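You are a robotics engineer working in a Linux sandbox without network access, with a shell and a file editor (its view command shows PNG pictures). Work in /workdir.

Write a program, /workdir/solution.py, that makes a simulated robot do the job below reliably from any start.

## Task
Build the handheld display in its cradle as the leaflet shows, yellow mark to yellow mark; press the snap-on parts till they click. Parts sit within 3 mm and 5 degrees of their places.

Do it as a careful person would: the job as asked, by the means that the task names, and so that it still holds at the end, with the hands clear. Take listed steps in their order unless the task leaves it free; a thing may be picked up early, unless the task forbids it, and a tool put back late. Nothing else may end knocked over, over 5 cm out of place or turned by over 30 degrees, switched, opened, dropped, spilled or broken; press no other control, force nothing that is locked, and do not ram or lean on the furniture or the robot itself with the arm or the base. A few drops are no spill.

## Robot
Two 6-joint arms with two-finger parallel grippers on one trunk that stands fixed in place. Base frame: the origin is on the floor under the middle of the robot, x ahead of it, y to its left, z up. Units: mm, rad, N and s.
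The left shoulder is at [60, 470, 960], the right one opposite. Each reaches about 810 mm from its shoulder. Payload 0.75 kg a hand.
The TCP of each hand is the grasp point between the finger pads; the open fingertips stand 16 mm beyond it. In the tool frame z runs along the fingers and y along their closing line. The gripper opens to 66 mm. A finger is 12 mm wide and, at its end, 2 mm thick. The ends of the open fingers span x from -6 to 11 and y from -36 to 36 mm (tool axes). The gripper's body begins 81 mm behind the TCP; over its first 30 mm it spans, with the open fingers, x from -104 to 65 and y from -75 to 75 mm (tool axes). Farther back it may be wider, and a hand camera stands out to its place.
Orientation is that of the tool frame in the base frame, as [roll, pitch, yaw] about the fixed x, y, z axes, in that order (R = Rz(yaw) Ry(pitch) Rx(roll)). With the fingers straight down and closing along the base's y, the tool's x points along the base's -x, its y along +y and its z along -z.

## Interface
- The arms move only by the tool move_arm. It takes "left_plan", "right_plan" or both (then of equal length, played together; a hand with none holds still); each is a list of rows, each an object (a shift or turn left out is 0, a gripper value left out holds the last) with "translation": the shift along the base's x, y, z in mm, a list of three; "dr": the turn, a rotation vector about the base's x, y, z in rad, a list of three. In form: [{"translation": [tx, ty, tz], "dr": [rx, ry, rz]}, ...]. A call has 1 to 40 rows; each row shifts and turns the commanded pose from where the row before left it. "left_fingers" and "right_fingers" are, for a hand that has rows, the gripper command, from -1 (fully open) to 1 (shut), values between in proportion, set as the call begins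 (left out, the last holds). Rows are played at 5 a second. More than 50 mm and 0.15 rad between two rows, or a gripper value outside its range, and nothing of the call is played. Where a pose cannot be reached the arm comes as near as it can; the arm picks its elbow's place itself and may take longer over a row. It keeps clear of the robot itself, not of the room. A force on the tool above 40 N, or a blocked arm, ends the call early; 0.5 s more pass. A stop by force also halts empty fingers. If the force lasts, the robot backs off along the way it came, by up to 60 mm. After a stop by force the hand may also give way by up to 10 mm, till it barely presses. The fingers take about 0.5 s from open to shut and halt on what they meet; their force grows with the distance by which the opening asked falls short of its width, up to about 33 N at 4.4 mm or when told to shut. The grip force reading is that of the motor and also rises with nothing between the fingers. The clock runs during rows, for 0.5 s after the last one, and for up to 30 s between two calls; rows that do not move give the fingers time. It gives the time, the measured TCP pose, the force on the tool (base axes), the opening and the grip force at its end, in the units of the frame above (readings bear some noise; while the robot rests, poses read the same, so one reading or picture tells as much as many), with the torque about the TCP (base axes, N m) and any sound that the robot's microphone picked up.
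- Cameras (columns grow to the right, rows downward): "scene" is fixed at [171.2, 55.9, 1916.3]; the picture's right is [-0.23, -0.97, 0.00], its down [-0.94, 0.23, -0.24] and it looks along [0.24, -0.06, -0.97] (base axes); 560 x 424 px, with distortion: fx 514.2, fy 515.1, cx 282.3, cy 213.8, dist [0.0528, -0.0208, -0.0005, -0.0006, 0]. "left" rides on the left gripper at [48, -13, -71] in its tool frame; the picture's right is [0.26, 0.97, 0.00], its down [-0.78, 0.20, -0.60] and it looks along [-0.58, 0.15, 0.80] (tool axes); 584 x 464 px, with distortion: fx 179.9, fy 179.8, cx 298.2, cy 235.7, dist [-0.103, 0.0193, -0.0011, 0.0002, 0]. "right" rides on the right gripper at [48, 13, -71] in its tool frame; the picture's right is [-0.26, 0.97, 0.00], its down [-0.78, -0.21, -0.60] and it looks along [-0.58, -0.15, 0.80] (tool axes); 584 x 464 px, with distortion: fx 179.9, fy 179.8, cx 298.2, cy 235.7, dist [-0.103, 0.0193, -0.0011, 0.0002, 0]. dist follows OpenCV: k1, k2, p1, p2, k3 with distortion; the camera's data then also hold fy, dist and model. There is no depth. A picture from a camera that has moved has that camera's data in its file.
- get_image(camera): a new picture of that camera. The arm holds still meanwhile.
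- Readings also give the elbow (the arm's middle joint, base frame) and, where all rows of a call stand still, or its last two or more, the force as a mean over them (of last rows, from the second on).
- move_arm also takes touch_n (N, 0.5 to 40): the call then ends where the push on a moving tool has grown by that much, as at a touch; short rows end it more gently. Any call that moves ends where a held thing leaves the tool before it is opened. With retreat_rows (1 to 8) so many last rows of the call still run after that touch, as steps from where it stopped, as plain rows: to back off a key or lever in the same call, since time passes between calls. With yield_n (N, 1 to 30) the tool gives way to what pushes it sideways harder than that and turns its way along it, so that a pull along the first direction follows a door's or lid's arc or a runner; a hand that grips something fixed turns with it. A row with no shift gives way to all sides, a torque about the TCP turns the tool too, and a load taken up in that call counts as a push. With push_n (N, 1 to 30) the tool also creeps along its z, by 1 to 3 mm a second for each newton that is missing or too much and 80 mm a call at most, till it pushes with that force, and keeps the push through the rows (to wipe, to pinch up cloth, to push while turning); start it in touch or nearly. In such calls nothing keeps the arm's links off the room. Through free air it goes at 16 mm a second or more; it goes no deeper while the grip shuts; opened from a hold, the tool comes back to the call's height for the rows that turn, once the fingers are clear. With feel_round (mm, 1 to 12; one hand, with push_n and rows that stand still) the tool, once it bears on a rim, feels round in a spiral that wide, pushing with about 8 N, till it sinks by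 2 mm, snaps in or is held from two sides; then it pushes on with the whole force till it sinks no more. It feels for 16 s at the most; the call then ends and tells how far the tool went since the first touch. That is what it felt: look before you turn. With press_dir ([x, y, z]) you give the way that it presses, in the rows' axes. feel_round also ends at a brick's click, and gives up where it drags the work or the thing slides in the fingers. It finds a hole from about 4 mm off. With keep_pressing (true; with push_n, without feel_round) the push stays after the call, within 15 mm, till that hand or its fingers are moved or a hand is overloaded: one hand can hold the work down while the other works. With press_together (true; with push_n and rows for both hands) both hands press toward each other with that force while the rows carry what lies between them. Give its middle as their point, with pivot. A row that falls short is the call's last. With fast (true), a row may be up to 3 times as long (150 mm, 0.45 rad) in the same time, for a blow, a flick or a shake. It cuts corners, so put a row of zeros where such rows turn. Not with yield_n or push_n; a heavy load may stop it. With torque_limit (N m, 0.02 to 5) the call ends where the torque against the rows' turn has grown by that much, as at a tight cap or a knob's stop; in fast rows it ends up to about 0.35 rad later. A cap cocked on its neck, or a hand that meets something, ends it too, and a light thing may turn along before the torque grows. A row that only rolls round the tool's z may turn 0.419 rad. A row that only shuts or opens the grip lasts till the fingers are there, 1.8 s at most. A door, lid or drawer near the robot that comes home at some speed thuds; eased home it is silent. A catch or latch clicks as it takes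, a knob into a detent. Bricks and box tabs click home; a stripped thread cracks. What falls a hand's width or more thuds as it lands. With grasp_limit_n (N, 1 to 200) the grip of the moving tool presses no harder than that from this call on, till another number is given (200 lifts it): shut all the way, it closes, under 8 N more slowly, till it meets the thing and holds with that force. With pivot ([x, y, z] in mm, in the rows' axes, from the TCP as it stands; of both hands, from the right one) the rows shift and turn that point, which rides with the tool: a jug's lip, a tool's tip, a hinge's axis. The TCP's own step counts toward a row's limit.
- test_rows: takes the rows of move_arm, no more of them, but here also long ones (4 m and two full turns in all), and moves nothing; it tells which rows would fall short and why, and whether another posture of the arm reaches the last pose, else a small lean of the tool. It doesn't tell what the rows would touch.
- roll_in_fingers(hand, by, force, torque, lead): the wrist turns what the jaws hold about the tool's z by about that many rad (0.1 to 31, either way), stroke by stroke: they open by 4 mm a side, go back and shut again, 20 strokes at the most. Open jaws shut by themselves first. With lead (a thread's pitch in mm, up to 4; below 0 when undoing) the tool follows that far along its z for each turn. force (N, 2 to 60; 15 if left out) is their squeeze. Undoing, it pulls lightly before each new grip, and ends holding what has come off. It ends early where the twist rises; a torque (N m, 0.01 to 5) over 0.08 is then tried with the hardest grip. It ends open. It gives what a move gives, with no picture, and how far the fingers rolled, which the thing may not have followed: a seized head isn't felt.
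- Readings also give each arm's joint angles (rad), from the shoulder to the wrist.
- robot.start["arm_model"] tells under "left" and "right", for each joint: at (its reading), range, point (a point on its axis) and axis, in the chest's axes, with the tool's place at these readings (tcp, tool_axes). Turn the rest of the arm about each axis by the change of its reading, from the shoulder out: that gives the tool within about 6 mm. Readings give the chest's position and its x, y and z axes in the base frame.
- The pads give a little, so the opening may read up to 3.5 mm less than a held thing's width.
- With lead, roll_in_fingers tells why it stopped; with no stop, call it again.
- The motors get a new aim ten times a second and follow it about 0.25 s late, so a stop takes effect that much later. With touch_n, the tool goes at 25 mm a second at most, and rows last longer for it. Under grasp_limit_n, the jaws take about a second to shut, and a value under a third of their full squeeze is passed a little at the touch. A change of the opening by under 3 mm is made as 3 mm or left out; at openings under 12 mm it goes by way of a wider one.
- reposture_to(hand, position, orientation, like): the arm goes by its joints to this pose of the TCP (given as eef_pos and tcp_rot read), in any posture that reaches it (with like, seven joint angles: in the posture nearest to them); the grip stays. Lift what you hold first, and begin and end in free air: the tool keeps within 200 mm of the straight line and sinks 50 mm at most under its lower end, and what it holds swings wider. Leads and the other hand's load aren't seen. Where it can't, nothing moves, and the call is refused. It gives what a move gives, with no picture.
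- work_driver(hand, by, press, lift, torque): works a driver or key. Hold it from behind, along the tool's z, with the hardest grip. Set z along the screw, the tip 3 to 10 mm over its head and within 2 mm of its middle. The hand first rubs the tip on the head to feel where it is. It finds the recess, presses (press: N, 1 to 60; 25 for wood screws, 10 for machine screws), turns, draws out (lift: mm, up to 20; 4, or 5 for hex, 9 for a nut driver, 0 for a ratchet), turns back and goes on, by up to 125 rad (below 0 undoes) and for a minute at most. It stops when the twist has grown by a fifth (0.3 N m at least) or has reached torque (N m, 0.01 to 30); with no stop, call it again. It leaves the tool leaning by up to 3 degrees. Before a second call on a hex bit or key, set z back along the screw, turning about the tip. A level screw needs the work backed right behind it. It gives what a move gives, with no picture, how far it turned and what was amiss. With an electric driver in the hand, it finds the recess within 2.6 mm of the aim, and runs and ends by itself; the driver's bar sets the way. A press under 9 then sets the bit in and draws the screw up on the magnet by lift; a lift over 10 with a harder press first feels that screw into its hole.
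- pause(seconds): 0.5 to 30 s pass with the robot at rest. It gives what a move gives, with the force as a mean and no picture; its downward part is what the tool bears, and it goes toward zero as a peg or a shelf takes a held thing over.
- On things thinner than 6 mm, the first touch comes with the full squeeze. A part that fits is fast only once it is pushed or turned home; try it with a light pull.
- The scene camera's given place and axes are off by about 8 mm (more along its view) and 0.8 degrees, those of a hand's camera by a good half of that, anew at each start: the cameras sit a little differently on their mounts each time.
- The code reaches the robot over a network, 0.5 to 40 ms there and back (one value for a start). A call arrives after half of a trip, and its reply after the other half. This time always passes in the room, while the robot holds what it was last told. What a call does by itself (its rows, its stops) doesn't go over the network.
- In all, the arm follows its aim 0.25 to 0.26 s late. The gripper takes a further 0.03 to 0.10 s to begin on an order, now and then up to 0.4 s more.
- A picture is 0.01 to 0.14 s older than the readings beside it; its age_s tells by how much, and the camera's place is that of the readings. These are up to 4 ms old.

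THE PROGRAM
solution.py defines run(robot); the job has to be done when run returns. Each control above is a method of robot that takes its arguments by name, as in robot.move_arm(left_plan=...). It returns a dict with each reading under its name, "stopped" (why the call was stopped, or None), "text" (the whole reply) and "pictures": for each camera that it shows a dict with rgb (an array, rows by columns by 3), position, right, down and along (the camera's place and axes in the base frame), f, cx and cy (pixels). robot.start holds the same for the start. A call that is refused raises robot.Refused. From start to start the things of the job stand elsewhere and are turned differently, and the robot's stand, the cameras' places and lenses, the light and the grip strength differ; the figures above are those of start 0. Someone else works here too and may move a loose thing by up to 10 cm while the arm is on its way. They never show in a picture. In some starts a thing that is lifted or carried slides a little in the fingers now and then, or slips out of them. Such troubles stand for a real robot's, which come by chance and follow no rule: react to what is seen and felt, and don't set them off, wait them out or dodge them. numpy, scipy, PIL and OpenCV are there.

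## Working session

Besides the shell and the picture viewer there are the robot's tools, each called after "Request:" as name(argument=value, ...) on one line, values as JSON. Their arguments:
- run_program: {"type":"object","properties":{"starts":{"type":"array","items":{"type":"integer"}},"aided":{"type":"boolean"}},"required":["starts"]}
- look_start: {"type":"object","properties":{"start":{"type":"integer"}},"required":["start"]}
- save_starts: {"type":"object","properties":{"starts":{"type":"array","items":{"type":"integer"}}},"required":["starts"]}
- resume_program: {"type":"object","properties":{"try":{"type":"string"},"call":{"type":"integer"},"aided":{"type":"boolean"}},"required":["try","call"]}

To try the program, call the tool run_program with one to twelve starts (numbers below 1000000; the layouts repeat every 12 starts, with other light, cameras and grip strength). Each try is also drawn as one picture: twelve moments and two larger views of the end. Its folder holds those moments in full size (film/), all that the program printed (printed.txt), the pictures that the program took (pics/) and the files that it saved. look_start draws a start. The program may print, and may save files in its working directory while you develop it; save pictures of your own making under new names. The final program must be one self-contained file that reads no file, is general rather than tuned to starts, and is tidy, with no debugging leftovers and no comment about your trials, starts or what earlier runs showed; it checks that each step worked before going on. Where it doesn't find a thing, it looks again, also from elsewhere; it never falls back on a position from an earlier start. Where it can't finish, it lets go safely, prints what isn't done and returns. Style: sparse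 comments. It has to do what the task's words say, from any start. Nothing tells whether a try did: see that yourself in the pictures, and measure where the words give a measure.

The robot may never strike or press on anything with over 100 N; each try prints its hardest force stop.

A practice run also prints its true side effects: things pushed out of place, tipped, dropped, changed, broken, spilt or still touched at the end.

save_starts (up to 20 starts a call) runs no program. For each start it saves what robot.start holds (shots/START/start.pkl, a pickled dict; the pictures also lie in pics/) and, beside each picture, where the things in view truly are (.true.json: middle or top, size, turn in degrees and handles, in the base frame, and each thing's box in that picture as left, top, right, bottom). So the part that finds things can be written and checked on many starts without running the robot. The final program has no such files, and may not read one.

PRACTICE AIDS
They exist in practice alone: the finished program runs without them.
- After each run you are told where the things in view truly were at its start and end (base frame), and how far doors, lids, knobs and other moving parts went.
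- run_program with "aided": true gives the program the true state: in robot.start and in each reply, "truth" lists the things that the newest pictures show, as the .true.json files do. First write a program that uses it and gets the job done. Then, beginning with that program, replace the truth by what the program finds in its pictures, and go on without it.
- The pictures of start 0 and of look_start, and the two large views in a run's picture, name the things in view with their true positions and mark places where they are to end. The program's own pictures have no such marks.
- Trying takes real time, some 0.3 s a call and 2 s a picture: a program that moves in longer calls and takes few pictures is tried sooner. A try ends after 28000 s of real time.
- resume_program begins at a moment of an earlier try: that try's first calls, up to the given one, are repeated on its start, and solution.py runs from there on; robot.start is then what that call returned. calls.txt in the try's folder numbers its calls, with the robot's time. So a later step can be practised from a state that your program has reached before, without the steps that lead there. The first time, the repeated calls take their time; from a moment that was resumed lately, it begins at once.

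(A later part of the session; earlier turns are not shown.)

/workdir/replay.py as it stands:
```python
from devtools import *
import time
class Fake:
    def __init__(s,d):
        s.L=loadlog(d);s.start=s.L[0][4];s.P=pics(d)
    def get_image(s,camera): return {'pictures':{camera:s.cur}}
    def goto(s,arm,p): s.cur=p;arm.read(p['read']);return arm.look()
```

```bash
cd /workdir && sed -n 1,420p src/h_job.py
```

```text
# ---------------------------------------------------------------- the job

# base, seat: the part it is put on, and where.  grip: how far behind the part's middle and how high the fingers end.
# mouth, leave, short: heights over the seat where it may first touch, where it is let go, and what it may lack of that.
# spread: the opening on letting go.  tilt: how much lower one corner goes in.
# press: for a snap-on part, the opening of the fingers that press it and the height of the face they press on.
Step = namedtuple("Step", "kind base seat width grip squeeze mouth leave short spread tilt press", defaults=(0, None))
STEPS = [
    Step("shell", "cradle", (0, 0, 10), 57.7, (0, 5), 25, 10.5, 0, 2.5, 66),
    Step("speaker", "shell", (30.2, 0, 3.9), 27.7, (1, 5), 20, 3, 0, 1.8, 35, 3.5),
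    Step("battery", "shell", (-20, 0, 3.7), 33.5, (2, 4), 20, 3, 1, 1.3, 39, press=(0, 9.8)),
    *(Step("spacer", "shell", (*post, 3.8), 12, (1, 7.5), 20, 20.2, 7, 8, 20) for post in POSTS),
    Step("board", "shell", (0, 0, 16.8), 46, (0, -2), 20, 7.2, 1, 2.5, 56),
    Step("frame", "board", (-20, 0, 1.6), 46, (22, 6.5), 16, 4.8, 1.4, 2, 58, press=(0, 5.8)),
    Step("light guide", "frame", (0, 0, 5.8), 40, (1, -0.7), 7, 6.2, 0, 3, 58, 3.5),
    Step("diffuser", "frame", (0, 0, 8.8), 40, (1, -2), 4, 3.2, 0, 2, 58, 3.2),
    Step("screen", "frame", (0, 0, 9.8), 40, (1, -1.5), 6, 2.2, 0, 1.5, 58, 3),
    Step("bezel", "frame", (0, 0, 8), 50.4, (1, 0.5), 12, 4, 1, 2, 60, press=(41, 5)),
    Step("cover", "shell", (0, 0, 13.5), 58, (0, 8), 25, 12, 0.5, 3, 66, press=(44, 22)),
    *(Step(kind, "board", (27, y, 20), 12.8, (1, 5), 20, 4.6, 0.7, 2, 19, press=(0, 12))
      for kind, y in (("red cap", 16), ("yellow cap", 0), ("green cap", -16))),
    Step("knob", "board", (54, 0, 20), 21.5, (1, 7), 20, 8.8, 0.7, 4, 28, press=(0, 16))]

TIP = np.array([-2.3, 0, 16.5])
BODY = [(-104, y, z) for y in range(-75, 76, 10) for z in (-81, -111)]
CARRY = 836
# places of a hand: x, y on its own side, z, heading inwards and lean in degrees
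PARK = (380, 520, 930, 90, 0)
SURVEY = [(480, 110, 885, 90, 8), (480, 240, 885, 90, 0), (480, 360, 885, 90, 0), (480, 480, 885, 90, 0)]
FARTHER = [(600, 420, 900, 30, 20), (580, 220, 900, 30, 25), (330, 60, 900, 90, 0), (300, 330, 900, 90, 0)]
ROUND_CRADLE = [(490, 40, 850, 90, 20), (470, 60, 840, 135, 20), (450, 30, 840, 60, 30), (430, 40, 850, 20, 25),
                (500, 0, 835, 90, 28)]


def station(arm, place):
    x, y, z, heading, lean = place
    return pose((x, arm.sign * y, z), leaning(-arm.sign * heading * DEG, lean * DEG))


def raised(T, height):
    return shifted(T, (0, 0, height))


def bearing(arm, point):
    return np.arctan2(*(point[:2] - arm.points[1, :2])[::-1])


def grip_pose(step, heading, lean):
    """The hand's pose in the frame of the part that it grips."""
    back, height = step.grip
    return flat(0, 0, height, heading) @ pose((-back, 0, 0), leaning(0, lean)) @ pose(-TIP)


def wide(step):
    return min(step.width + 14, 66)


def spread(thing, sideways, upward, tilt, turn):
    return np.array([sideways, sideways, upward, tilt, tilt, turn if thing.period else 1e-4])


class Job(Scene):
    def __init__(self, robot):
        super().__init__(robot)
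        self.built = {}

    # ---- finding things

    def calibrate(self, arm):
        """Learns the arm's errors from the cradle as seen from several sides."""
        seen = 0
        for place in ROUND_CRADLE * 2:
            arm.move(station(arm, place))
            view = arm.look()
            if not seen:
                self.fit_fingers(arm, view)
                view.T = arm.camera()
                mark, T, _ = max(self.candidates(arm, view, "cradle"), key=lambda one: one[0], default=(0, 0, 0))
                say("cradle mark", mark)
                if mark < 0.08:
                    continue
                if "cradle" not in self.built:
                    self.built["cradle"] = self.add("cradle", T)
                    self.loosen(self.built["cradle"], np.array([30, 30, 0, 0, 0, 0.1]))
                cradle, level = self.built["cradle"], [0, 1, 5]
                H = self.belief.rows((cradle.slot, np.eye(6)), (arm.slot, arm.sensitivity(cradle.T, False)))
                self.belief.update(H[level], untwist(inv(cradle.T) @ T)[level], np.diag([5, 5, 0.05]) ** 2)
            seen += self.measure(arm, view, cradle)
            if seen < 3:
                self.belief.loosen(arm.slot, np.r_[0.15 * arm.DOUBT[:20], np.zeros(12)])
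            if seen == len(ROUND_CRADLE):
                break
        if seen < 3:
            raise Trouble("the cradle is not to be seen")

    def survey(self, arm):
        found = []
        for place in SURVEY:
            arm.move(station(arm, place))
            view = arm.look()
            self.fit_fingers(arm, view)
            self.measure(arm, view, self.built["cradle"])
            view.T = arm.camera()
            for kind in sorted({step.kind for step in STEPS}):
                found += [(*one, kind) for one in self.candidates(arm, view, kind)]
        return found

    @staticmethod
    def clearance(point, things):
        return min((norm(np.maximum(np.abs(apply(inv(t.T), point)[:2]) - t.shape.high[:2], 0)) for t in things),
                   default=np.inf)

    def vacant(self, kind, T, things):
        """Whether a part of this kind could lie at `T` without sharing its place with one of `things`."""
        return abs(T[1, 3]) < 620 and self.clearance(T[:3, 3], things) > 0.7 * min(SHAPES[kind].high[:2])

    def assign(self, found):
        """Takes the surest sightings first; no two things share a place."""
        wanted, blueness = [step.kind for step in STEPS], {}
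        for mark, T, view, kind in sorted(found, key=lambda one: -one[0]):
            if mark > 0.15 and kind in wanted and self.vacant(kind, T, self.things):
                wanted.remove(kind)
                thing = self.add(kind, T)
                self.loosen(thing, spread(thing, 3, 0, 0, 0.02))
                say(kind, T[:3, 3], round(yaw_of(T) / DEG), round(mark, 2))
                if kind in ("diffuser", "light guide"):
                    seen, _, on, _ = colours(view, thing.shape, T, view.fingers)
                    blueness[thing] = np.median(tint(seen[on]) @ (-1, 0, 1))
        if len(blueness) == 2:
            for thing, kind in zip(sorted(blueness, key=blueness.get), ("diffuser", "light guide")):
                thing.become(kind)

    def surface(self, points, without=None):
        """The height of whatever is known to lie under each point."""
        eye = np.r_[np.mean(points, 0)[:2], 20000]
        rays = (points - eye) / norm(points - eye)[:, None]
        return eye[2] + cast(self.bodies(without), eye, rays)[0] * rays[:, 2]

    def lookout(self, point, back):
        """An arm and a pose from which its camera sees `point` from above, or from `back` mm behind."""
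        for arm, lean in product(sorted(self.arms, key=lambda arm: -arm.sign * point[1]), (30, 15, 0)):
            heading = bearing(arm, point) - arm.sign * 25 * DEG
            T = flat(*point[:2], max(point[2] + 75, CARRY + 10), heading) @ pose((-back, 0, 0), leaning(0, lean * DEG))
            if arm.solve(T) is not None:
                return [(arm, T)]
        return []

    def sight(self, arm, goal, step, thing):
        """The surest sighting of the thing from `goal`, on whatever and whichever way up it lies."""
        self.make_way(arm)
        self.travel(arm, goal)
        arm.set_opening(66)
        view, found = arm.look(), [(0, None, None, None)]
        loose = [t for t in self.things if t is not thing and not t.rests_on(self.built["cradle"])]
        for kind in sorted({step.kind, "tipped " + step.kind} & SHAPES.keys()):
            for foot in (None, BENCH_Z + 3, self.seat(step)[2, 3] + 3):
                for mark, T, _ in self.candidates(arm, view, kind, foot):
                    inside = self.clearance(T[:3, 3], [self.built["cradle"]]) < 1
                    under = self.surface(T[None, :3, 3], thing)[0]
                    if self.vacant(kind, T, loose) and under < T[2, 3] + 8 and (inside or T[2, 3] < 758):
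                        found.append((mark, T, kind, foot))
        say("  sight", [(round(float(m), 2), T[:3, 3], k) for m, T, k, _ in sorted(found[1:], key=lambda f: -f[0])[:4]])
        return max(found, key=lambda one: one[0])

    def find(self, step, thing):
        """Looks for a thing that is not where it was: first near by, then all over the bench."""
        last = np.r_[thing.pose()[:2, 3], BENCH_Z]
        self.reset(thing, flat(*last[:2], 0), np.zeros(6))
        arms = sorted(self.arms, key=lambda arm: -arm.sign * last[1])
        spots = [*self.lookout(last, 45), *self.lookout(last, -45),
                 *((arm, station(arm, place)) for arm in arms for place in SURVEY + FARTHER)]
        for arm, goal in spots:
            mark, T, kind, foot = self.sight(arm, goal, step, thing)
            for arm, goal in self.lookout(T[:3, 3], 35) if mark > 0.2 else ():
                mark, T, kind, foot = self.sight(arm, goal, step, thing)
                if mark > 0.3:
                    thing.become(kind)
                    self.reset(thing, T, spread(thing, 2, 0.4, 0.003, 1 / thing.shape.high[0]))
                    if foot is not None or step.kind in SMALL:
                        thing.ground = thing.ground if foot is None else []
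                        self.loosen(thing, spread(thing, 1, 4, 0.06 * (step.kind not in SMALL), 0))
                    return
        raise Lost("the %s is nowhere to be seen" % step.kind)

    # ---- planning

    def headroom(self, hand, opening, without):
        """The least height of the fingers and the gripper's body over what lies under or close beside them."""
        pts = np.vstack([BODY, *(f.pts[f.pts[:, 2] > -25] + (0, side * opening / 2, 0) for side, f in zip(SIDES, FINGERS))])
        pts = (apply(hand, pts)[:, None] + np.array([(*p, 0) for p in rect(3, 3)])).reshape(-1, 3)
        return (pts[:, 2] - self.surface(pts, without)).min()

    def headings(self, arm, step, thing, T, lean, opening):
        """For each heading in which the part can be held at `T`: its cost, and the roll of the wrist."""
        ways = {}
        for heading in (0, 180) if thing.period else range(0, 360, 15):
            inwards = -arm.sign * wrap(yaw_of(T) + heading * DEG - bearing(arm, T[:3, 3])) / DEG
            hand = T @ grip_pose(step, heading * DEG, lean * DEG)
            q = arm.solve(hand, 5) if -100 < inwards < 120 else None
            if q is not None and arm.solve(raised(hand, 60), 5) is not None:
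                ways[heading] = (abs(inwards - 30) / 40 + 0.7 * (inwards < 8)
                                 + 2 * max(0, 3 - max(self.headroom(hand, opening, thing), -3)), q[5])
        return ways

    def plan(self, step, thing):
        """The arm, the lean, and the headings in the part's frame for taking it and for setting it down."""
        options = []
        # At a lean of 30 degrees the camera looks straight down on the fingertips.
        for lean, arm in product(sorted(range(9, 43, 3), key=lambda lean: abs(lean - 31)), self.arms):
            cost = abs(lean - 31) / 4
            if any(option[0] < cost + 1 for option in options) or arm.sign * thing.T[1, 3] < -150:
                continue
            takes = self.headings(arm, step, thing, thing.T, lean, wide(step))
            puts = self.headings(arm, step, thing, self.entry(arm, step)[0], lean, step.spread) if takes else {}
            options += [(takes[a][0] + puts[b][0] + cost + 0.3 * abs(takes[a][1] - puts[b][1]), arm, lean * DEG, a * DEG, b * DEG)
                        for a, b in product(takes, puts) if a == b or thing.period <= np.pi]
        return min(options, key=lambda option: option[0])[1:] if options else None

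    def seat(self, step):
        return self.built[step.base].T @ pose(step.seat)

    def entry(self, arm, step):
        """The pose in which the part is set down, its lowest point, and the way in which it then slides.

        Some parts have too little room to go in flat. They go in with the far corner low and slide away from the
        shoulder, as the arm does anyhow when it bears down, till that corner meets the pocket's.
        """
        seat, size = raised(self.seat(step), step.leave), SHAPES[step.kind].high
        way = np.array([np.cos(bearing(arm, seat[:3, 3])), np.sin(bearing(arm, seat[:3, 3])), 0])
        if not step.tilt:
            return seat, np.zeros(3), way
        x, y = np.sign(way @ seat[:3, :2]) if WAITING[step.kind][2] else way @ seat[:3, :2]
        turn = rotation(np.array([-y / size[1], x / size[0], 0]) * step.tilt / 2)
        corner = size * (x, y, 0)
        return seat @ pose(corner - (1.8 * x, 1.8 * y, 0), turn) @ pose(-corner), corner, way

    def free_spot(self, thing):
        """A place on the bench before the cradle, as far as may be from other things."""
        spots = [apply(self.built["cradle"].T, (x, -120, 0)) for x in (0, -30, 30)]
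        others = [t for t in self.things if t is not thing]
        return max(spots, key=lambda spot: min(self.clearance(spot, others), 40))

    # ---- moving and looking

    def travel(self, arm, goal):
        """Up, across, and down on to `goal`."""
        start = arm.hand()
        far = norm(gap(start, goal)[:2]) > 25
        level = max(CARRY if far else 0, goal[2, 3] + 10)
        if start[2, 3] < level - 4:
            self.rise(arm, level)
        if far:
            over = raised(goal, level - goal[2, 3])
            arm.move(over if arm.solve(over) is not None else goal)
        arm.move(goal, pace=8)

    @staticmethod
    def rise(arm, level=CARRY):
        lack = level - arm.hand()[2, 3]
        goals = (raised(arm.hand(), lack) @ twist(np.r_[0, 0, 0, 0, turn * DEG, 0]) for turn in (0, 8, -8, 20, -20, 40, -40))
        if lack > 4:
            arm.move(next((goal for goal in goals if arm.solve(goal) is not None), arm.hand()), pace=10)

    def make_way(self, arm):
        for other in self.arms:
            if other is not arm and abs(other.hand()[1, 3]) < 500:
                self.park(other)

    def park(self, arm):
        self.rise(arm)
        arm.move(station(arm, PARK))

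    def inspect(self, arm, thing=None, least=0.4):
        """Takes a picture, and measures in it the work in the cradle and the thing. Returns whether that was seen."""
        view = arm.look()
        marks = [self.built[kind] for kind in ("cradle", "shell", "board", "frame", "cover") if kind in self.built]
        near = norm(gap(arm.hand(), marks[0].T)[:2]) < 150
        for mark in marks if near else ():
            if mark is not thing:
                self.measure(arm, view, mark, self.slack(mark), 0.35)
        return thing is not None and self.measure(arm, view, thing, self.slack(thing), least)

    @staticmethod
    def slack(thing):
        if thing.holder:
            return np.array([2.5, 0.1, 2.5, 0.02, 0.08, 0.02 * bool(thing.period)])
        return spread(thing, 1, 0.1, 0, 0.02) * (0 if thing.kind == "cradle" else 0.5 if thing.parent else 4)

    def jostle(self):
        """Whatever lies loose in the cradle may have slid within its guides."""
        for kind, play in (("shell", 0.4), ("board", 0.25), ("frame", 0.05)):
            if kind in self.built:
                self.loosen(self.built[kind], play * np.array([1, 0.8, 0, 0, 0, 0.5 / self.built[kind].shape.high[0]]))

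    @staticmethod
    def lower(arm, point, target, mouth=0, leeway=1.0):
        """Comes down in short steps till `point` of the hand is at `target`; lines up before it passes `mouth`.

        Returns the height that is left if something is in the way, and infinity if it could not line up.
        """
        free, waits, owed, wanted = [arm.force[2]], 0, 0, np.inf
        for _ in range(40):
            miss = apply(arm.hand(), point) - target
            height, pressing = miss[2], arm.force[2] - np.clip(np.median(free), 2, 5)
            owed = 0.8 * owed + max(height - wanted, -owed)
            say("   nudge", miss, "F", arm.force)
            if height < 0.4 or pressing > 3.5 or owed > 6.5 and pressing > 1:
                break
            drop, over = min(height, 2.8), height - mouth
            if over > 0.3:
                free.append(arm.force[2])
                drop = min(drop, max(0.45 * over, 1.3))
            if 0.3 < over < 2.5 and norm(miss[:2]) > leeway:
                waits += 1
                if waits <= 3:
                    drop = max(0.3, over / 3)
                elif norm(miss[:2]) > 2 * leeway and mouth:
                    return np.inf
            wanted = height - drop
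            arm.nudge(point, target + (0, 0, wanted))
        return height

    # ---- handling

    @staticmethod
    def holds(arm, step):
        return -4 < arm.opening - step.width < 2.5

    def check_hold(self, arm, step):
        if not self.holds(arm, step):
            raise Lost("the %s is not in the fingers" % step.kind)

    def take(self, arm, step, thing, heading, lean):
        grip, clear = grip_pose(step, heading, lean), max(thing.shape.face - step.grip[1], 0)
        self.make_way(arm)
        above = raised(thing.T @ grip, clear + 35)
        behind = shifted(above, -40 * np.r_[above[:2, 0] / norm(above[:2, 0]), 0])
        self.travel(arm, behind if not thing.parent and arm.solve(behind) is not None else above)
        arm.set_opening(wide(step))
        if not (self.inspect(arm, thing) or thing.parent):
            raise Lost("the %s is not where it was" % step.kind)
        if not thing.parent:
            arm.move(raised(thing.T @ grip, clear + 25), pace=12)
        arm.move(raised(thing.T @ grip, clear + 10), pace=8)
        # From straight above, the knob is hardly darker than its holder.
        if not (self.inspect(arm, thing) or thing.parent or step.kind == "knob"):
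            raise Lost("the %s is not where it was" % step.kind)
        if self.lower(arm, TIP, apply(thing.T @ grip, TIP)) > max(clear - 1.5, 4):
            raise Lost("the fingers do not get down beside the %s" % step.kind)
        arm.set_opening(0, rows=10, grasp_limit_n=step.squeeze)
        say("  gripped", arm.opening, arm.reply[arm.side + "_grip_force"], arm.force)
        self.check_hold(arm, step)
        T = inv(arm.hand()) @ thing.T @ flat(0, 0, 0, gap(thing.T @ grip, arm.hand())[5])
        T[1, 3] = 0
        doubt = spread(thing, 0.7, 0.5, 0.015, 0.015) * [1, 0.2, 1, 1, 1, 1] * (3 if thing.parent else 1)
        if thing.ground and thing.home is None:
            thing.home = (thing.T, thing.ground)
        thing.ground = []
        self.reset(thing, T, doubt, holder=arm)
        self.rise(arm)
        self.check_hold(arm, step)

    def set_down(self, arm, step, thing, hand):
        """Lets go of the held thing with the hand at the given pose."""
        self.travel(arm, raised(hand, 16))
        self.lower(arm, TIP, apply(hand, TIP))
        arm.set_opening(wide(step), rows=5)
        self.reset(thing, thing.pose(), spread(thing, 2, 1, 0.02, 0.03))
        self.rise(arm)

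    def over_bench(self, thing, axes):
        """The pose of the hand, its axes being as given, that rests the held thing on a free spot."""
        T = pose((0, 0, 0), axes)
        lowest = np.vstack([apply(T @ thing.T, thing.shape.corners), apply(T, FINGERS[0].pts)])[:, 2].min()
        return pose(self.free_spot(thing) - (*(T @ thing.T)[:2, 3], lowest), axes)

    def put_back(self, arm, step, thing):
        """Sets the held thing upright on its holder, or else on the bench."""
        def nearest(hands):
            hands = [hand for hand in hands if arm.solve(raised(hand, 16)) is not None and arm.solve(hand) is not None]
            return min(hands, key=lambda hand: norm(gap(hand, arm.hand())[3:]), default=None)

        home, ground = thing.home or (None, [])
        turns = np.arange(0, 2 * np.pi, np.pi if thing.period else 15 * DEG)
        hand = nearest(home @ flat(0, 0, 0, turn) @ inv(thing.T) for turn in turns) if ground else None
        if hand is None:
            hand, ground = nearest(self.over_bench(thing, rotation((0, 0, turn)) @ thing.T[:3, :3].T)
                                   for turn in np.arange(24) * 15 * DEG), []
        if hand is None:
            raise Trouble("there is no place to put the %s" % step.kind)
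        self.set_down(arm, step, thing, hand)
        thing.ground = ground

    def slide(self, arm, step, held):
        """Pushes the low corner of a part, `held` in the hand, into the pocket's. Returns its height if it got there."""
        seat, (_, corner, way) = self.seat(step), self.entry(arm, step)
        for _ in range(6):
            T = inv(seat) @ arm.hand() @ held
            lack = ((corner - apply(T, corner)) * np.sign(corner))[:2].max() + 0.5
            say("   slide", apply(T, corner) - corner, "F", arm.force)
            if lack < 0.3 or arm.force[2] > 9:
                break
            arm.shift(way * min(lack + 0.5, 2))
        T = inv(seat) @ arm.hand() @ held
        return apply(T, corner)[2] if norm(T[:2, 3]) < 3.5 else np.inf

    def put(self, arm, step, thing, turn):
        """Brings the held part down on to its seat and lets go; where it meets an edge, it goes up and tries again."""
        def goal(height):
            return raised(self.entry(arm, step)[0] @ flat(0, 0, 0, turn) @ inv(thing.T), height)

        def report(word):
            say("  " + word, untwist(inv(self.seat(step) @ flat(0, 0, 0, turn)) @ thing.pose()) * [1, 1, 1, 1e3, 1e3, 1e3])

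        for attempt in range(7):
            self.belief.loosen(thing.slot, 0.3 * self.slack(thing) * (attempt > 0))
            if attempt % 3 == 0:
                self.travel(arm, pose((*self.free_spot(thing)[:2], max(CARRY, goal(25)[2, 3])), goal(0)[:3, :3]))
                self.check_hold(arm, step)
                self.inspect(arm, thing)
```

```bash
cd /workdir && sed -n 420,610p src/h_job.py; echo ------; cat devjob.py; echo -----; cat exp15.py; echo ----; cat show.py | head -40; cat edit.py; ls runs | tail -30
```

```text
                self.inspect(arm, thing)
            for height in (30, 11):
                self.travel(arm, goal(step.mouth + height))
                self.check_hold(arm, step)
                self.inspect(arm, thing, 0.6)
            report("hover")
            T, corner, _ = self.entry(arm, step)
            beyond = 1.5 if step.tilt else 0
            aside = 0.7 * np.array([np.cos(2.4 * attempt), np.sin(2.4 * attempt), 0]) * (attempt > 1)
            point = apply(thing.T @ flat(0, 0, 0, -turn), corner)
            left = self.lower(arm, point, apply(T, corner) + aside - (0, 0, beyond), step.mouth - step.leave + beyond,
                              0.9 if step.tilt else 0.6)
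            if step.tilt and left - beyond < step.short + 1:
                left = self.slide(arm, step, thing.T @ flat(0, 0, 0, -turn))
            self.jostle()
            report("down")
            if left < step.short or arm.clicked:
                break
            self.rise(arm, arm.hand()[2, 3] + 30)
        else:
            raise Trouble("the %s does not go in" % step.kind)
        self.check_hold(arm, step)
        arm.set_opening(step.spread, rows=5)

    def settle(self, step, thing, loose):
        """From now on the thing is taken to lie in its seat."""
        self.jostle()
        self.reset(thing, self.seat(step), spread(thing, 0.8, 1.2, 0.004, 0.02) * (1 if loose else 0.4), self.built[step.base])

    def overlook(self, arm, step, thing):
        """Looks straight down on a part in its seat, with the fingers out of the way. Returns how far off it lies."""
        self.rise(arm)
        arm.set_opening(66)
        over = shifted(arm.hand(), (thing.T[:3, 3] - arm.camera()[:3, 3]) * [1, 1, 0])
        if arm.solve(over) is not None:
            arm.move(over)
        seen = self.inspect(arm, thing, 0.33)
        off = untwist(inv(self.seat(step)) @ thing.T)
        say("  left", seen, off * [1, 1, 1, 1e3, 1e3, 1e3])
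        return np.abs(off[:2]).max() + abs(off[5]) * thing.shape.high[0] * bool(thing.period) if seen else np.inf

    def touch(self, arm, spot, opening, heading, lean):
        """Rests the fingertips on the origin of the frame `spot`."""
        hand = spot @ flat(0, 0, 0, heading) @ pose((0, 0, 0), leaning(0, lean)) @ pose(-TIP)
        for _ in range(3):
            self.rise(arm, hand[2, 3] + 28)
            if abs(arm.opening - opening) > 3:
                arm.set_opening(opening, rows=6, grasp_limit_n=20)
            self.travel(arm, raised(hand, 16))
            if self.lower(arm, TIP, apply(hand, TIP) - (0, 0, 6), 7, 0.9) < np.inf:
                say("  touch", apply(inv(spot) @ arm.hand(), TIP))
                return
        raise Trouble("the fingers cannot be lined up")

    def lies_flat(self, arm, step, thing, heading, lean):
        """Feels the part's height at two opposite corners, and wipes one that is left on the rim into the pocket."""
        _, corner, way = self.entry(arm, step)
        for side in SIDES:
            spot = self.seat(step) @ pose(0.55 * side * corner + (0, 0, thing.shape.face))
            for _ in range(3):
                self.touch(arm, spot, 0, heading, lean)
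                arm.bear(3)
                height = apply(inv(spot) @ arm.hand(), TIP)[2]
                say("  height", side, height, arm.force)
                if height < 1.1:
                    break
                arm.bear(3, np.tile(-side * 1.5 * way, (8, 1)))
                say("  rubbed", apply(inv(spot) @ arm.hand(), TIP), arm.force)
            else:
                return False
        return True

    def place(self, step, thing):
        """One go at taking a part, seating it, and checking that it sits."""
        plan = self.plan(step, thing)
        if plan is None:
            raise Trouble("no grip on the %s is within reach" % step.kind)
        arm, lean, taking, putting = plan
        say(step.kind, arm.side, np.array([lean, taking, putting]) / DEG)
        if thing.period <= np.pi:
            turn = taking - putting * bool(thing.period)
            thing.T, taking = thing.T @ flat(0, 0, 0, turn), taking - turn
        self.take(arm, step, thing, taking, lean)
        arm.clicked = False
        self.put(arm, step, thing, putting - taking)
        self.settle(step, thing, not arm.clicked)
        if step.tilt:
            sits = self.lies_flat(arm, step, thing, putting, lean)
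            self.settle(step, thing, not sits)
            self.overlook(arm, step, thing)
        elif step.press:
            for _ in range(2):
                if not arm.clicked:
                    self.overlook(arm, step, thing)
                    self.touch(arm, thing.T @ pose((0, 0, step.press[1])), step.press[0], putting, lean)
                    arm.press(TIP)
                    self.settle(step, thing, not arm.clicked)
            sits = arm.clicked
            if self.overlook(arm, step, thing) == np.inf and not sits:
                raise Lost("the %s is not in its place" % step.kind)
        else:
            off = self.overlook(arm, step, thing)
            if off == np.inf:
                raise Lost("the %s is not in its place" % step.kind)
            sits = off < 2.2
        if not sits:
            raise Trouble("the %s does not sit right" % step.kind)
        self.built[step.kind] = thing

    def hole_ahead(self, thing):
        """Whether the end of a tipped part that shows its hole is the one towards +x."""
        for side, arm, lean in product(SIDES, self.arms, (10, 25)):
            heading = yaw_of(thing.T) + np.pi * (side > 0)
            goal = flat(*thing.T[:2, 3], thing.T[2, 3] + 70, heading) @ pose((-140, 0, 0), leaning(0, lean * DEG))
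            if arm.solve(raised(goal, 40)) is not None and arm.solve(goal) is not None and self.headroom(goal, 66, thing) > 12:
                self.make_way(arm)
                self.travel(arm, goal)
                arm.set_opening(66)
                view = arm.look()
                if self.measure(arm, view, thing, self.slack(thing)):
                    face = [apply(thing.T, [(side * thing.shape.high[0], y, z + thing.shape.high[1]) for y, z in disc(size)])
                            for size in (1.5, 1.3 * thing.shape.high[1])]
                    middle, rim = (np.median(lookup(view.rgb, view.project(pts)).sum(1)) for pts in face)
                    say("  end", side, middle, rim, view.project(face[0][0]))
                    if not ALLENDS: return (middle < 0.85 * rim) == (side > 0)
        return False

    def stand_up(self, step, thing):
        """Rolls a part that lies on its side back on to its foot, or first turns it so that this can be done."""
        step, alike = step._replace(grip=(3, 2.5)), step.kind == "spacer"
        if not alike and self.hole_ahead(thing):
            thing.T = thing.T @ flat(0, 0, 0, np.pi)
        ways = [(cost + abs(lean - 36) / 6 + 5 * (heading == 0 and not alike), arm, lean * DEG, heading * DEG)
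                for arm, lean in product(self.arms, (24, 30, 36))
                for heading, (cost, _) in self.headings(arm, step, thing, thing.T, lean, wide(step)).items()]
        if not ways:
            raise Trouble("no grip on the %s is within reach" % thing.kind)
        _, arm, lean, heading = min(ways, key=lambda way: way[0])
        say("stand up", arm.side, lean / DEG, heading / DEG)
        self.take(arm, step, thing, heading, lean)
        outward = bearing(arm, self.free_spot(thing))
        if heading or alike:
            axes = leaning(outward + np.pi, -42 * DEG)
        else:
            axes = leaning(outward - arm.sign * 55 * DEG, lean)
        self.set_down(arm, step, thing, self.over_bench(thing, axes))

    def recover(self, step, thing):
        """Lays down what is still held and draws the hands back."""
        arm = thing.holder
        if arm and self.holds(arm, step):
            self.put_back(arm, step, thing)
        for arm in self.arms:
            if arm.opening > 2 and arm.reply[arm.side + "_grip_force"] > 2:
                arm.set_opening(arm.opening + 10, rows=5)
            self.rise(arm)

    def install(self, step):
        thing = next((t for t in self.things if t.kind == step.kind and not t.parent), None)
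        lost = thing is None
        thing = thing or self.add(step.kind, flat(*self.seat(step)[:2, 3], 0))
        for _ in range(7):
            try:
                if lost:
                    self.find(step, thing)
                if thing.kind == step.kind:
                    return self.place(step, thing)
                self.stand_up(step, thing)
                lost = True
            except Trouble as trouble:
                print(trouble)
                say("TROUBLE", trouble)
                lost = isinstance(trouble, Lost)
                try:
                    self.recover(step, thing)
                except Trouble:
                    lost = True
        raise Trouble("the %s could not be fitted" % step.kind)

    def prepare(self):
        found = []
        for arm in self.arms:
            arm.take_control(arm.solve(station(arm, PARK)))
        for arm in self.arms:
            self.fit_fingers(arm, arm.look())
            self.calibrate(arm)
            found += self.survey(arm)
            arm.move(station(arm, PARK))
        self.assign(found)
------
import pickle as _pk, os as _os, time as _tm
np.set_printoptions(precision=1,suppress=True,linewidth=200)
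class Log:
    def __init__(s,robot,n=0):
        s.r=robot; s.start=robot.start; s.Refused=robot.Refused; s.f=open('log.pkl','wb'); s.n=n; s.tag=''
        s.put('start',{},robot.start)
    def put(s,name,k,r):
        s.last=r
        _pk.dump((s.n,name,s.tag,k,r),s.f); s.f.flush(); s.n+=1
    def __getattr__(s,name):
        def call(**k):
            r=getattr(s.r,name)(**k); s.put(name,k,r)
            t=r.get('text','')
            for key in ('sound','Sound','hear','click'):
                if key in t: say('   TEXT',[l for l in t.split('\n') if key in l][:2]);break
            return r
        return call
ALLENDS=False;LOG=None;_F=None;_V=None
def say(*a):
    global _F
    if _F is None: _F=open('say.txt','w')
    print(LOG.n-1 if LOG else '',*a,file=_F,flush=True)
def _ids():
    d={id(v):('g',k) for k,v in globals().items() if isinstance(v,type) and v.__module__==Job.__module__}
    d.update({id(v):('s',k) for k,v in SHAPES.items()});d[id(LOG)]=('r',0)
    d.update({id(v[1]):('w',k) for k,v in WAITING.items() if v[1]})
    return d
def save(job,name):
    ids=_ids()
    class P(_pk.Pickler):
        def persistent_id(s,o): return ('t',STEPS.index(o)) if isinstance(o,Step) else ('n',0) if isinstance(o,(Fit,View)) else ids.get(id(o))
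    with open('cp_%s.pkl'%name,'wb') as f:
        _pk.dump(LOG.n-1,f);P(f).dump(job)
    say('CHECKPOINT',name)
def restore(path):
    class U(_pk.Unpickler):
        def persistent_load(s,p): return {'t':STEPS.__getitem__,'g':lambda k:globals()[k],'s':SHAPES.get,'r':lambda k:LOG,'w':lambda k:WAITING[k][1],'n':lambda k:None}[p[0]](p[1])
    with open(path,'rb') as f:
        n=_pk.load(f);job=U(f).load()
    if LOG: LOG.n=n+1
    return job
_measure=Scene.measure
def _m(self,arm,view,thing,*a,**k):
    global _V
    thing.surprise=0;T0=thing.pose();t=_tm.time()
    ok=_measure(self,arm,view,thing,*a,**k);f=thing.fit
    say('     see',thing.kind,'OK' if ok else 'NO','%.2f n%d s%.0f'%(f.score,f.count,thing.surprise),untwist(inv(T0)@f.frame)*[1,1,1,1e3,1e3,1e3])
    if _V is None: _V=open('fits.pkl','wb')
    if f.count>=5: _pk.dump((LOG.n-1,arm.side,thing.kind,ok,f.edges.uv+f.edges.normal*0,f.agree,view.T,f.frame,arm.hand(),arm.opening,[(t.kind,t.pose()) for t in self.things]),_V);_V.flush()
    return ok
Scene.measure=_m
def run(robot):
    global LOG
    LOG=robot=Log(robot)
    if 'arm_model' in robot.start and not RESUME:
        job=Job(robot);job.prepare();first=0
    else:
        job=restore(RESUME);first=int(RESUME.split('_')[-1][:-4].strip('p'))
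    main(job,first)
def truth(*word):
    return [(t['name'][-9:],t['centre'],t.get('yaw'),t.get('tilt')) for t in LOG.last.get('truth',[]) if any(w in t['name'] for w in word)]
def main(job,first):
    for k in range(first,LAST):
        save(job,k);job.install(STEPS[k])
    save(job,LAST)
    for arm in job.arms: job.park(arm)
-----
def main(job,first):
    probe=int(job.things[1].T[0,3]*1000)%3==0
    for k in range(first,LAST):
        save(job,k);job.install(STEPS[k])
        if probe and k in (0,3,7,11):
            th=job.built[STEPS[k].kind];arm=job.arms[k in(0,3)];arm.clicked=False
            hd=np.arctan2(*(inv(th.T)[:3,:3]@arm.hand()[:3,0])[1::-1])
            spot={0:(-10,0,3.7),3:(0,0,13),7:(-15,0,1.6),11:(0,0,2)}[k]
            if k==3: continue
            job.touch(arm,th.T@pose(spot),0,hd,31*DEG);arm.press(TIP)
            say('PROBE',STEPS[k].kind,arm.clicked)
            job.jostle();job.rise(arm)
    save(job,LAST)
    for arm in job.arms: job.park(arm)
----
# show.py run [from to] [filter-out regex]: say.txt merged with truth of selected things
import sys,re
from lib import *
d=glob.glob('/workdir/runs/'+sys.argv[1]+'*')[0]
lo,hi=(int(sys.argv[2]),int(sys.argv[3])) if len(sys.argv)>3 else (0,99999)
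skip=sys.argv[4] if len(sys.argv)>4 else 'see (cradle|shell)'
names=sys.argv[5].split(',') if len(sys.argv)>5 else []
T={e[0]:e[4].get('truth',[]) for e in loadlog(d)} if names else {}
last=None
for l in open(d+'/say.txt'):
    m=re.match(r'\d+',l)
    if not m: print(l.rstrip());continue
    n=int(m.group())
    if lo<=n<=hi and not re.search(skip,l):
        t=' | '.join('%s %s y%d t%d'%(t['name'].split()[-1][:5],' '.join('%d'%c for c in t['centre']),t.get('yaw',0),t.get('tilt',0)) for t in T.get(n,[]) if any(k in t['name'] for k in names))
        print(re.sub(r'\[ ','[',re.sub(' +',' ',l.rstrip())),('  >> '+t) if t!=last and t else '');last=t
def sub(f,*pairs):
    import glob
    f=glob.glob('/workdir/src/%s_*.py'%f)[0] if len(f)==1 else f
    s=open(f).read()
    for a,b in pairs:
        assert s.count(a)>=1,(f,a)
        s=s.replace(a,b)
    open(f,'w').write(s)
def cut(f,a,b,new):
    import glob
    f=glob.glob('/workdir/src/%s_*.py'%f)[0] if len(f)==1 else f
    s=open(f).read();i=s.index(a);j=s.index(b,i) if b else len(s)
    open(f,'w').write(s[:i]+new+s[j:])
024_start115
025_start113
026_start116
026_start117
026_start118
026_start119
027_start120
027_start121
027_start122
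027_start123
027_start124
027_start125
027_start126
027_start127
028_start108
028_start109
028_start110
028_start111
029_start128
029_start129
029_start130
029_start131
029_start132
029_start133
029_start134
029_start135
030_start132
030_start133
030_start134
030_start135
```

```bash
cd /workdir && cat ov.py; cat lib.py | head -40; python3 show.py 029_start128 0 260 'see (cradle)|nudge' 'speaker' | sed -n 20,90p
```

```text
# ov.py rundir n1 n2 ... : overlays of fits
import sys
from replay import *
def fits(d):
    F=[]
    with open(d+'/fits.pkl','rb') as f:
        while True:
            try: F.append(pickle.load(f))
            except Exception: break
    return F
if __name__=='__main__':
    d=glob.glob('runs/'+sys.argv[1]+'*')[0];F=fits(d);P={p['n']:p for p in pics(d)}
    a=sys.argv[2:];s=2;box=(110,80,470,350);dots=True;cols=2
    if a[0]=='z': s=4;box=(210,180,390,320);a=a[1:]
    if a[0]=='m': s=3;box=(180,150,420,330);a=a[1:]
    if a[0]=='f': s=1.3;box=(0,0,584,400);a=a[1:]
    if a[0]=='n': dots=False;a=a[1:]
    ims=[]
    for n in map(int,a):
        im=cv2.resize((255*(P[n]['rgb'][box[1]:box[3],box[0]:box[2]]/255.)**.85).astype(np.uint8),None,fx=s,fy=s,interpolation=cv2.INTER_CUBIC)
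        for e in F:
            if e[0]==n and dots:
                for u,g in zip(e[4],e[5]): cv2.circle(im,tuple((((u-box[:2]+.5)*s-.5)*8).astype(int).tolist()),6,(0,255,0) if g>.5 else (255,0,255),-1,cv2.LINE_AA,3)
        cv2.putText(im,str(n),(5,20),0,.7,(255,255,0),2);ims.append(im)
    sheet(ims,2,'tmp/a.png')
import numpy as np, cv2, json, pickle
from scipy.spatial.transform import Rotation as Rot
def loadcam(p):
    d=json.load(open(p.replace('.png','.json')))
    d['rgb']=cv2.imread(p)[:,:,::-1].copy()
    return d
def KD(c):
    return np.array([[c['f'],0,c['cx']],[0,c['fy'],c['cy']],[0,0,1.]]),np.array(c['dist'],float)
def camR(c):
    return np.array([c['right'],c['down'],c['along']],float).T
def ray(c,uv):
    K,D=KD(c)
    p=cv2.undistortPointsIter(np.array(uv,float).reshape(-1,1,2),K,D,None,None,(cv2.TERM_CRITERIA_COUNT,50,0)).reshape(-1,2)
    return np.c_[p,np.ones(len(p))]@camR(c).T
def onz(c,uv,z):
    r=ray(c,uv);o=np.array(c['position'])
    return o+r*((z-o[2])/r[:,2])[:,None]
def proj(c,P):
    K,D=KD(c)
    q=(np.array(P,float).reshape(-1,3)-np.array(c['position']))@camR(c)
    return cv2.projectPoints(q,np.zeros(3),np.zeros(3),K,D)[0].reshape(-1,2)
import glob
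def rundir(n):
    return sorted(glob.glob('/workdir/runs/%03d_*'%n))[0] if isinstance(n,int) else n
def loadlog(n):
    out=[]
    with open(rundir(n)+'/log.pkl','rb') as f:
        while True:
            try: out.append(pickle.load(f))
            except Exception: break
    return out
def Rm(rpy): return Rot.from_euler('xyz',rpy).as_matrix()
def sheet(ims,cols,path,scale=1):
    ims=[cv2.resize(i,None,fx=scale,fy=scale,interpolation=cv2.INTER_CUBIC) if scale!=1 else i for i in ims]
    h=max(i.shape[0] for i in ims);w=max(i.shape[1] for i in ims)
    rows=(len(ims)+cols-1)//cols
    o=np.zeros((rows*h,cols*w,3),np.uint8)
    for k,i in enumerate(ims): o[k//cols*h:k//cols*h+i.shape[0],k%cols*w:k%cols*w+i.shape[1]]=i
    cv2.imwrite(path,o[:,:,::-1])
def plot(panels,path,W=1500,H=170):
46 shell [323.5 -149.3 740. ] -111 0.46 
46 CHECKPOINT 0 
46 shell right [30. 180. 180.] 
50 see shell OK 0.52 n443 s1 [-1.1 0.5 0.2 0. -2.8 8. ] 
53 see shell OK 0.52 n471 s1 [0.3 -0.3 0. -0.7 -1.3 1. ] 
63 gripped 57.1 22.6 [-1.2 -1.9 4.1] 
68 see shell OK 0.57 n446 s1 [-0.3 -0.1 0. -9.4 -9.3 6.9] 
71 see shell NO 0.60 n446 s0 [-0. -0.1 0.1 -0.8 -0.9 -0.6] 
73 see shell OK 0.66 n427 s0 [0. -0.1 0. -3.4 2.1 0.7] 
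73 hover [2.3 -0. 17.2 -6.3 -2.9 -5.1] 
81 down [-0.3 0.2 -0.4 -6.9 -7.4 -2.9] 
86 see shell OK 0.76 n337 s0 [-0. 0.1 -0.2 -0.1 0.2 -6.5] 
86 left True [-0. 0.1 -0.1 -0. 0.1 -6.4] 
98 touch [-1.7 1.6 0.3] 
99 press 4 [-0. -0. 0.] F [8.7 6.7 10.7] 
100 press 8 [-0.1 -0.1 -0.1] F [8.9 8.1 12.6] 
101 press 12 [-0.6 -0.5 -0.3] F [-3.2 -1.9 16. ] 
102 press 16 [-0.7 -0.7 -0.3] F [-4.7 -3.1 19.8] 
103 press 20 [-0.7 -0.9 -0.5] F [4.1 4.3 23.7] 
104 press 24 [-0.7 -0.9 -0.7] F [-0.8 -0.1 26.4] 
105 press 28 [-0.8 -1. -0.7] F [7.7 6.2 29.5] 
106 press 32 [-0.8 -1.1 -0.8] F [7.4 6. 34. ] 
107 press 36 [-0.8 -1.1 -0.9] F [0.8 2.1 37.2] 
108 STOP stopped in row 2 (right hand): the force on the tool passed its limit at 42 N (the readings are from after the 
108 press 40 [-0.7 -0.5 0.4] F [-5.6 -4. 2.5] 
108 PROBE shell False 
110 CHECKPOINT 1 
110 speaker right [30. 45. 165.] 
114 see speaker OK 0.87 n87 s0 [0. 0.8 0.1 0.2 -0.3 0. ] 
117 see speaker OK 0.88 n72 s1 [0.5 -0.2 -0.1 0.3 0.1 0.1] 
126 gripped 26.4 18.6 [-2.1 -0.2 4.2]   >> speak 509 -359 745 y-127 t0
131 see shell OK 0.73 n402 s2 [0.1 -0.1 -0.6 -1.5 -2.4 6.9]   >> speak 381 -3 820 y-97 t7
131 see speaker NO 0.59 n60 s85 [-0.8 -0.3 3.3 12.6 -5.3 0.1] 
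134 see shell OK 0.60 n236 s2 [0.4 -0.2 0.1 -0.2 -0.9 4.9]   >> speak 498 -41 794 y-96 t7
134 see speaker OK 0.67 n59 s4 [-0.2 -0.2 1.9 10.5 -32.6 -0. ] 
136 see shell OK 0.58 n269 s1 [0.2 -0.2 0. -1.4 -1.5 1.3]   >> speak 495 -42 770 y-96 t8
136 see speaker OK 0.61 n59 s2 [0.2 -0.1 0.8 3.2 -22.1 -0. ] 
136 hover [-3.3 3.6 11.8 72.4 114.7 -0.1] 
138 down [22.2 -20.2 10.8 61.8 102.9 -6. ]   >> speak 525 -24 769 y-97 t3
143 see shell OK 0.62 n232 s0 [-0.1 -0.1 0. -0. -1.8 1.6]   >> speak 500 -40 796 y-96 t2
143 see speaker OK 0.61 n59 s3 [0.1 -0.1 1.6 3.7 -33.1 -0. ] 
145 see shell OK 0.60 n259 s1 [0.1 -0.1 0. -2.3 -1.7 0.7]   >> speak 498 -41 772 y-96 t3
145 see speaker NO 0.54 n62 s0 [0.2 0. 0.2 -2.3 -10.7 -0. ] 
145 hover [-2. 1.4 14.1 63.6 105.1 -0.2] 
148 down [21. -18.8 11. 54.2 96.4 -7.2]   >> speak 523 -24 769 y-97 t1
153 see shell OK 0.62 n236 s0 [-0.2 0. 0.1 -0.6 -1.2 -0.1]   >> speak 500 -41 795 y-96 t2
153 see speaker NO 0.53 n62 s0 [0.5 -0.1 0.7 2.6 -45.1 0.1] 
155 see shell OK 0.59 n250 s0 [0. 0. 0. -0.5 -1. 0.5]   >> speak 498 -40 774 y-96 t2
155 see speaker OK 0.60 n62 s2 [0.3 -0. 0.5 -1.2 -34. -0. ] 
155 hover [-0.4 1.6 16.1 59.4 91.9 -1.5] 
157 down [20.7 -19. 10.9 56.9 94.9 -5.9]   >> speak 523 -25 769 y-97 t1
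162 see shell OK 0.71 n404 s1 [-0.4 0.3 -0.2 -0.6 0.6 -0.5]   >> speak 380 -3 822 y-96 t1
162 see speaker NO 0.54 n62 s32 [0. -0.2 2.6 6.6 -56.2 0.1] 
165 see shell OK 0.61 n244 s0 [0.1 -0.1 -0. -0.3 -1.4 1. ]   >> speak 499 -41 792 y-96 t2
165 see speaker NO 0.55 n62 s0 [0.5 0. 0.4 -3.2 -59.3 -0. ] 
167 see shell OK 0.57 n249 s1 [0.2 -0.1 -0.1 -0.3 -0.9 0.6]   >> speak 500 -40 775 y-97 t1
167 see speaker NO 0.60 n62 s0 [0.4 -0. 0.4 -3.9 -57.9 -0. ] 
167 hover [-0.8 -0.2 16.9 61.8 105.5 -3.3] 
171 down [22.1 -18.2 11.1 61.1 97.6 -5.7]   >> speak 523 -23 769 y-97 t1
176 see shell OK 0.60 n247 s0 [-0. 0.2 0.1 0.1 -0.6 0.7]   >> speak 499 -41 792 y-96 t1
176 see speaker NO 0.53 n64 s0 [0.5 0.1 -0.1 -7.1 -55.4 0.1] 
178 see shell OK 0.59 n260 s0 [0. -0.1 0.1 -0.7 -0.7 -1. ]   >> speak 497 -41 773 y-96 t1
178 see speaker NO 0.58 n64 s0 [0.5 0.1 0. -7.9 -53. -0.1] 
178 hover [-1.8 2.3 14.9 68.2 109.9 -1.8] 
180 down [20.6 -17.2 10.8 65.5 105.9 -2.8]   >> speak 522 -24 769 y-97 t1
185 see shell OK 0.62 n240 s0 [0.1 0.1 0.1 -0.1 -0.9 -0.2]   >> speak 500 -41 794 y-96 t1
185 see speaker NO 0.54 n64 s0 [0.4 0.2 -0.2 -8.7 -34.5 0.1] 
187 see shell OK 0.58 n253 s0 [0.1 0. 0.1 -0. -0.9 0.3]   >> speak 499 -40 773 y-96 t1
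187 see speaker NO 0.54 n64 s0 [0.5 0.1 0. -8.4 -53.2 -0. ] 
187 hover [-1.2 0.9 14.2 65.4 108.5 -0.8] 
190 down [20.7 -18.9 10.8 66.8 111.7 -3.7]   >> speak 523 -24 769 y-97 t1
```

```bash
cd /workdir && cat replay.py; python3 ov.py 029_start128 z n 117 131 134 136
```

```text
from devtools import *
import time
class Fake:
    def __init__(s,d):
        s.L=loadlog(d);s.start=s.L[0][4];s.P=pics(d)
    def get_image(s,camera): return {'pictures':{camera:s.cur}}
    def goto(s,arm,p): s.cur=p;arm.read(p['read']);return arm.look()
```

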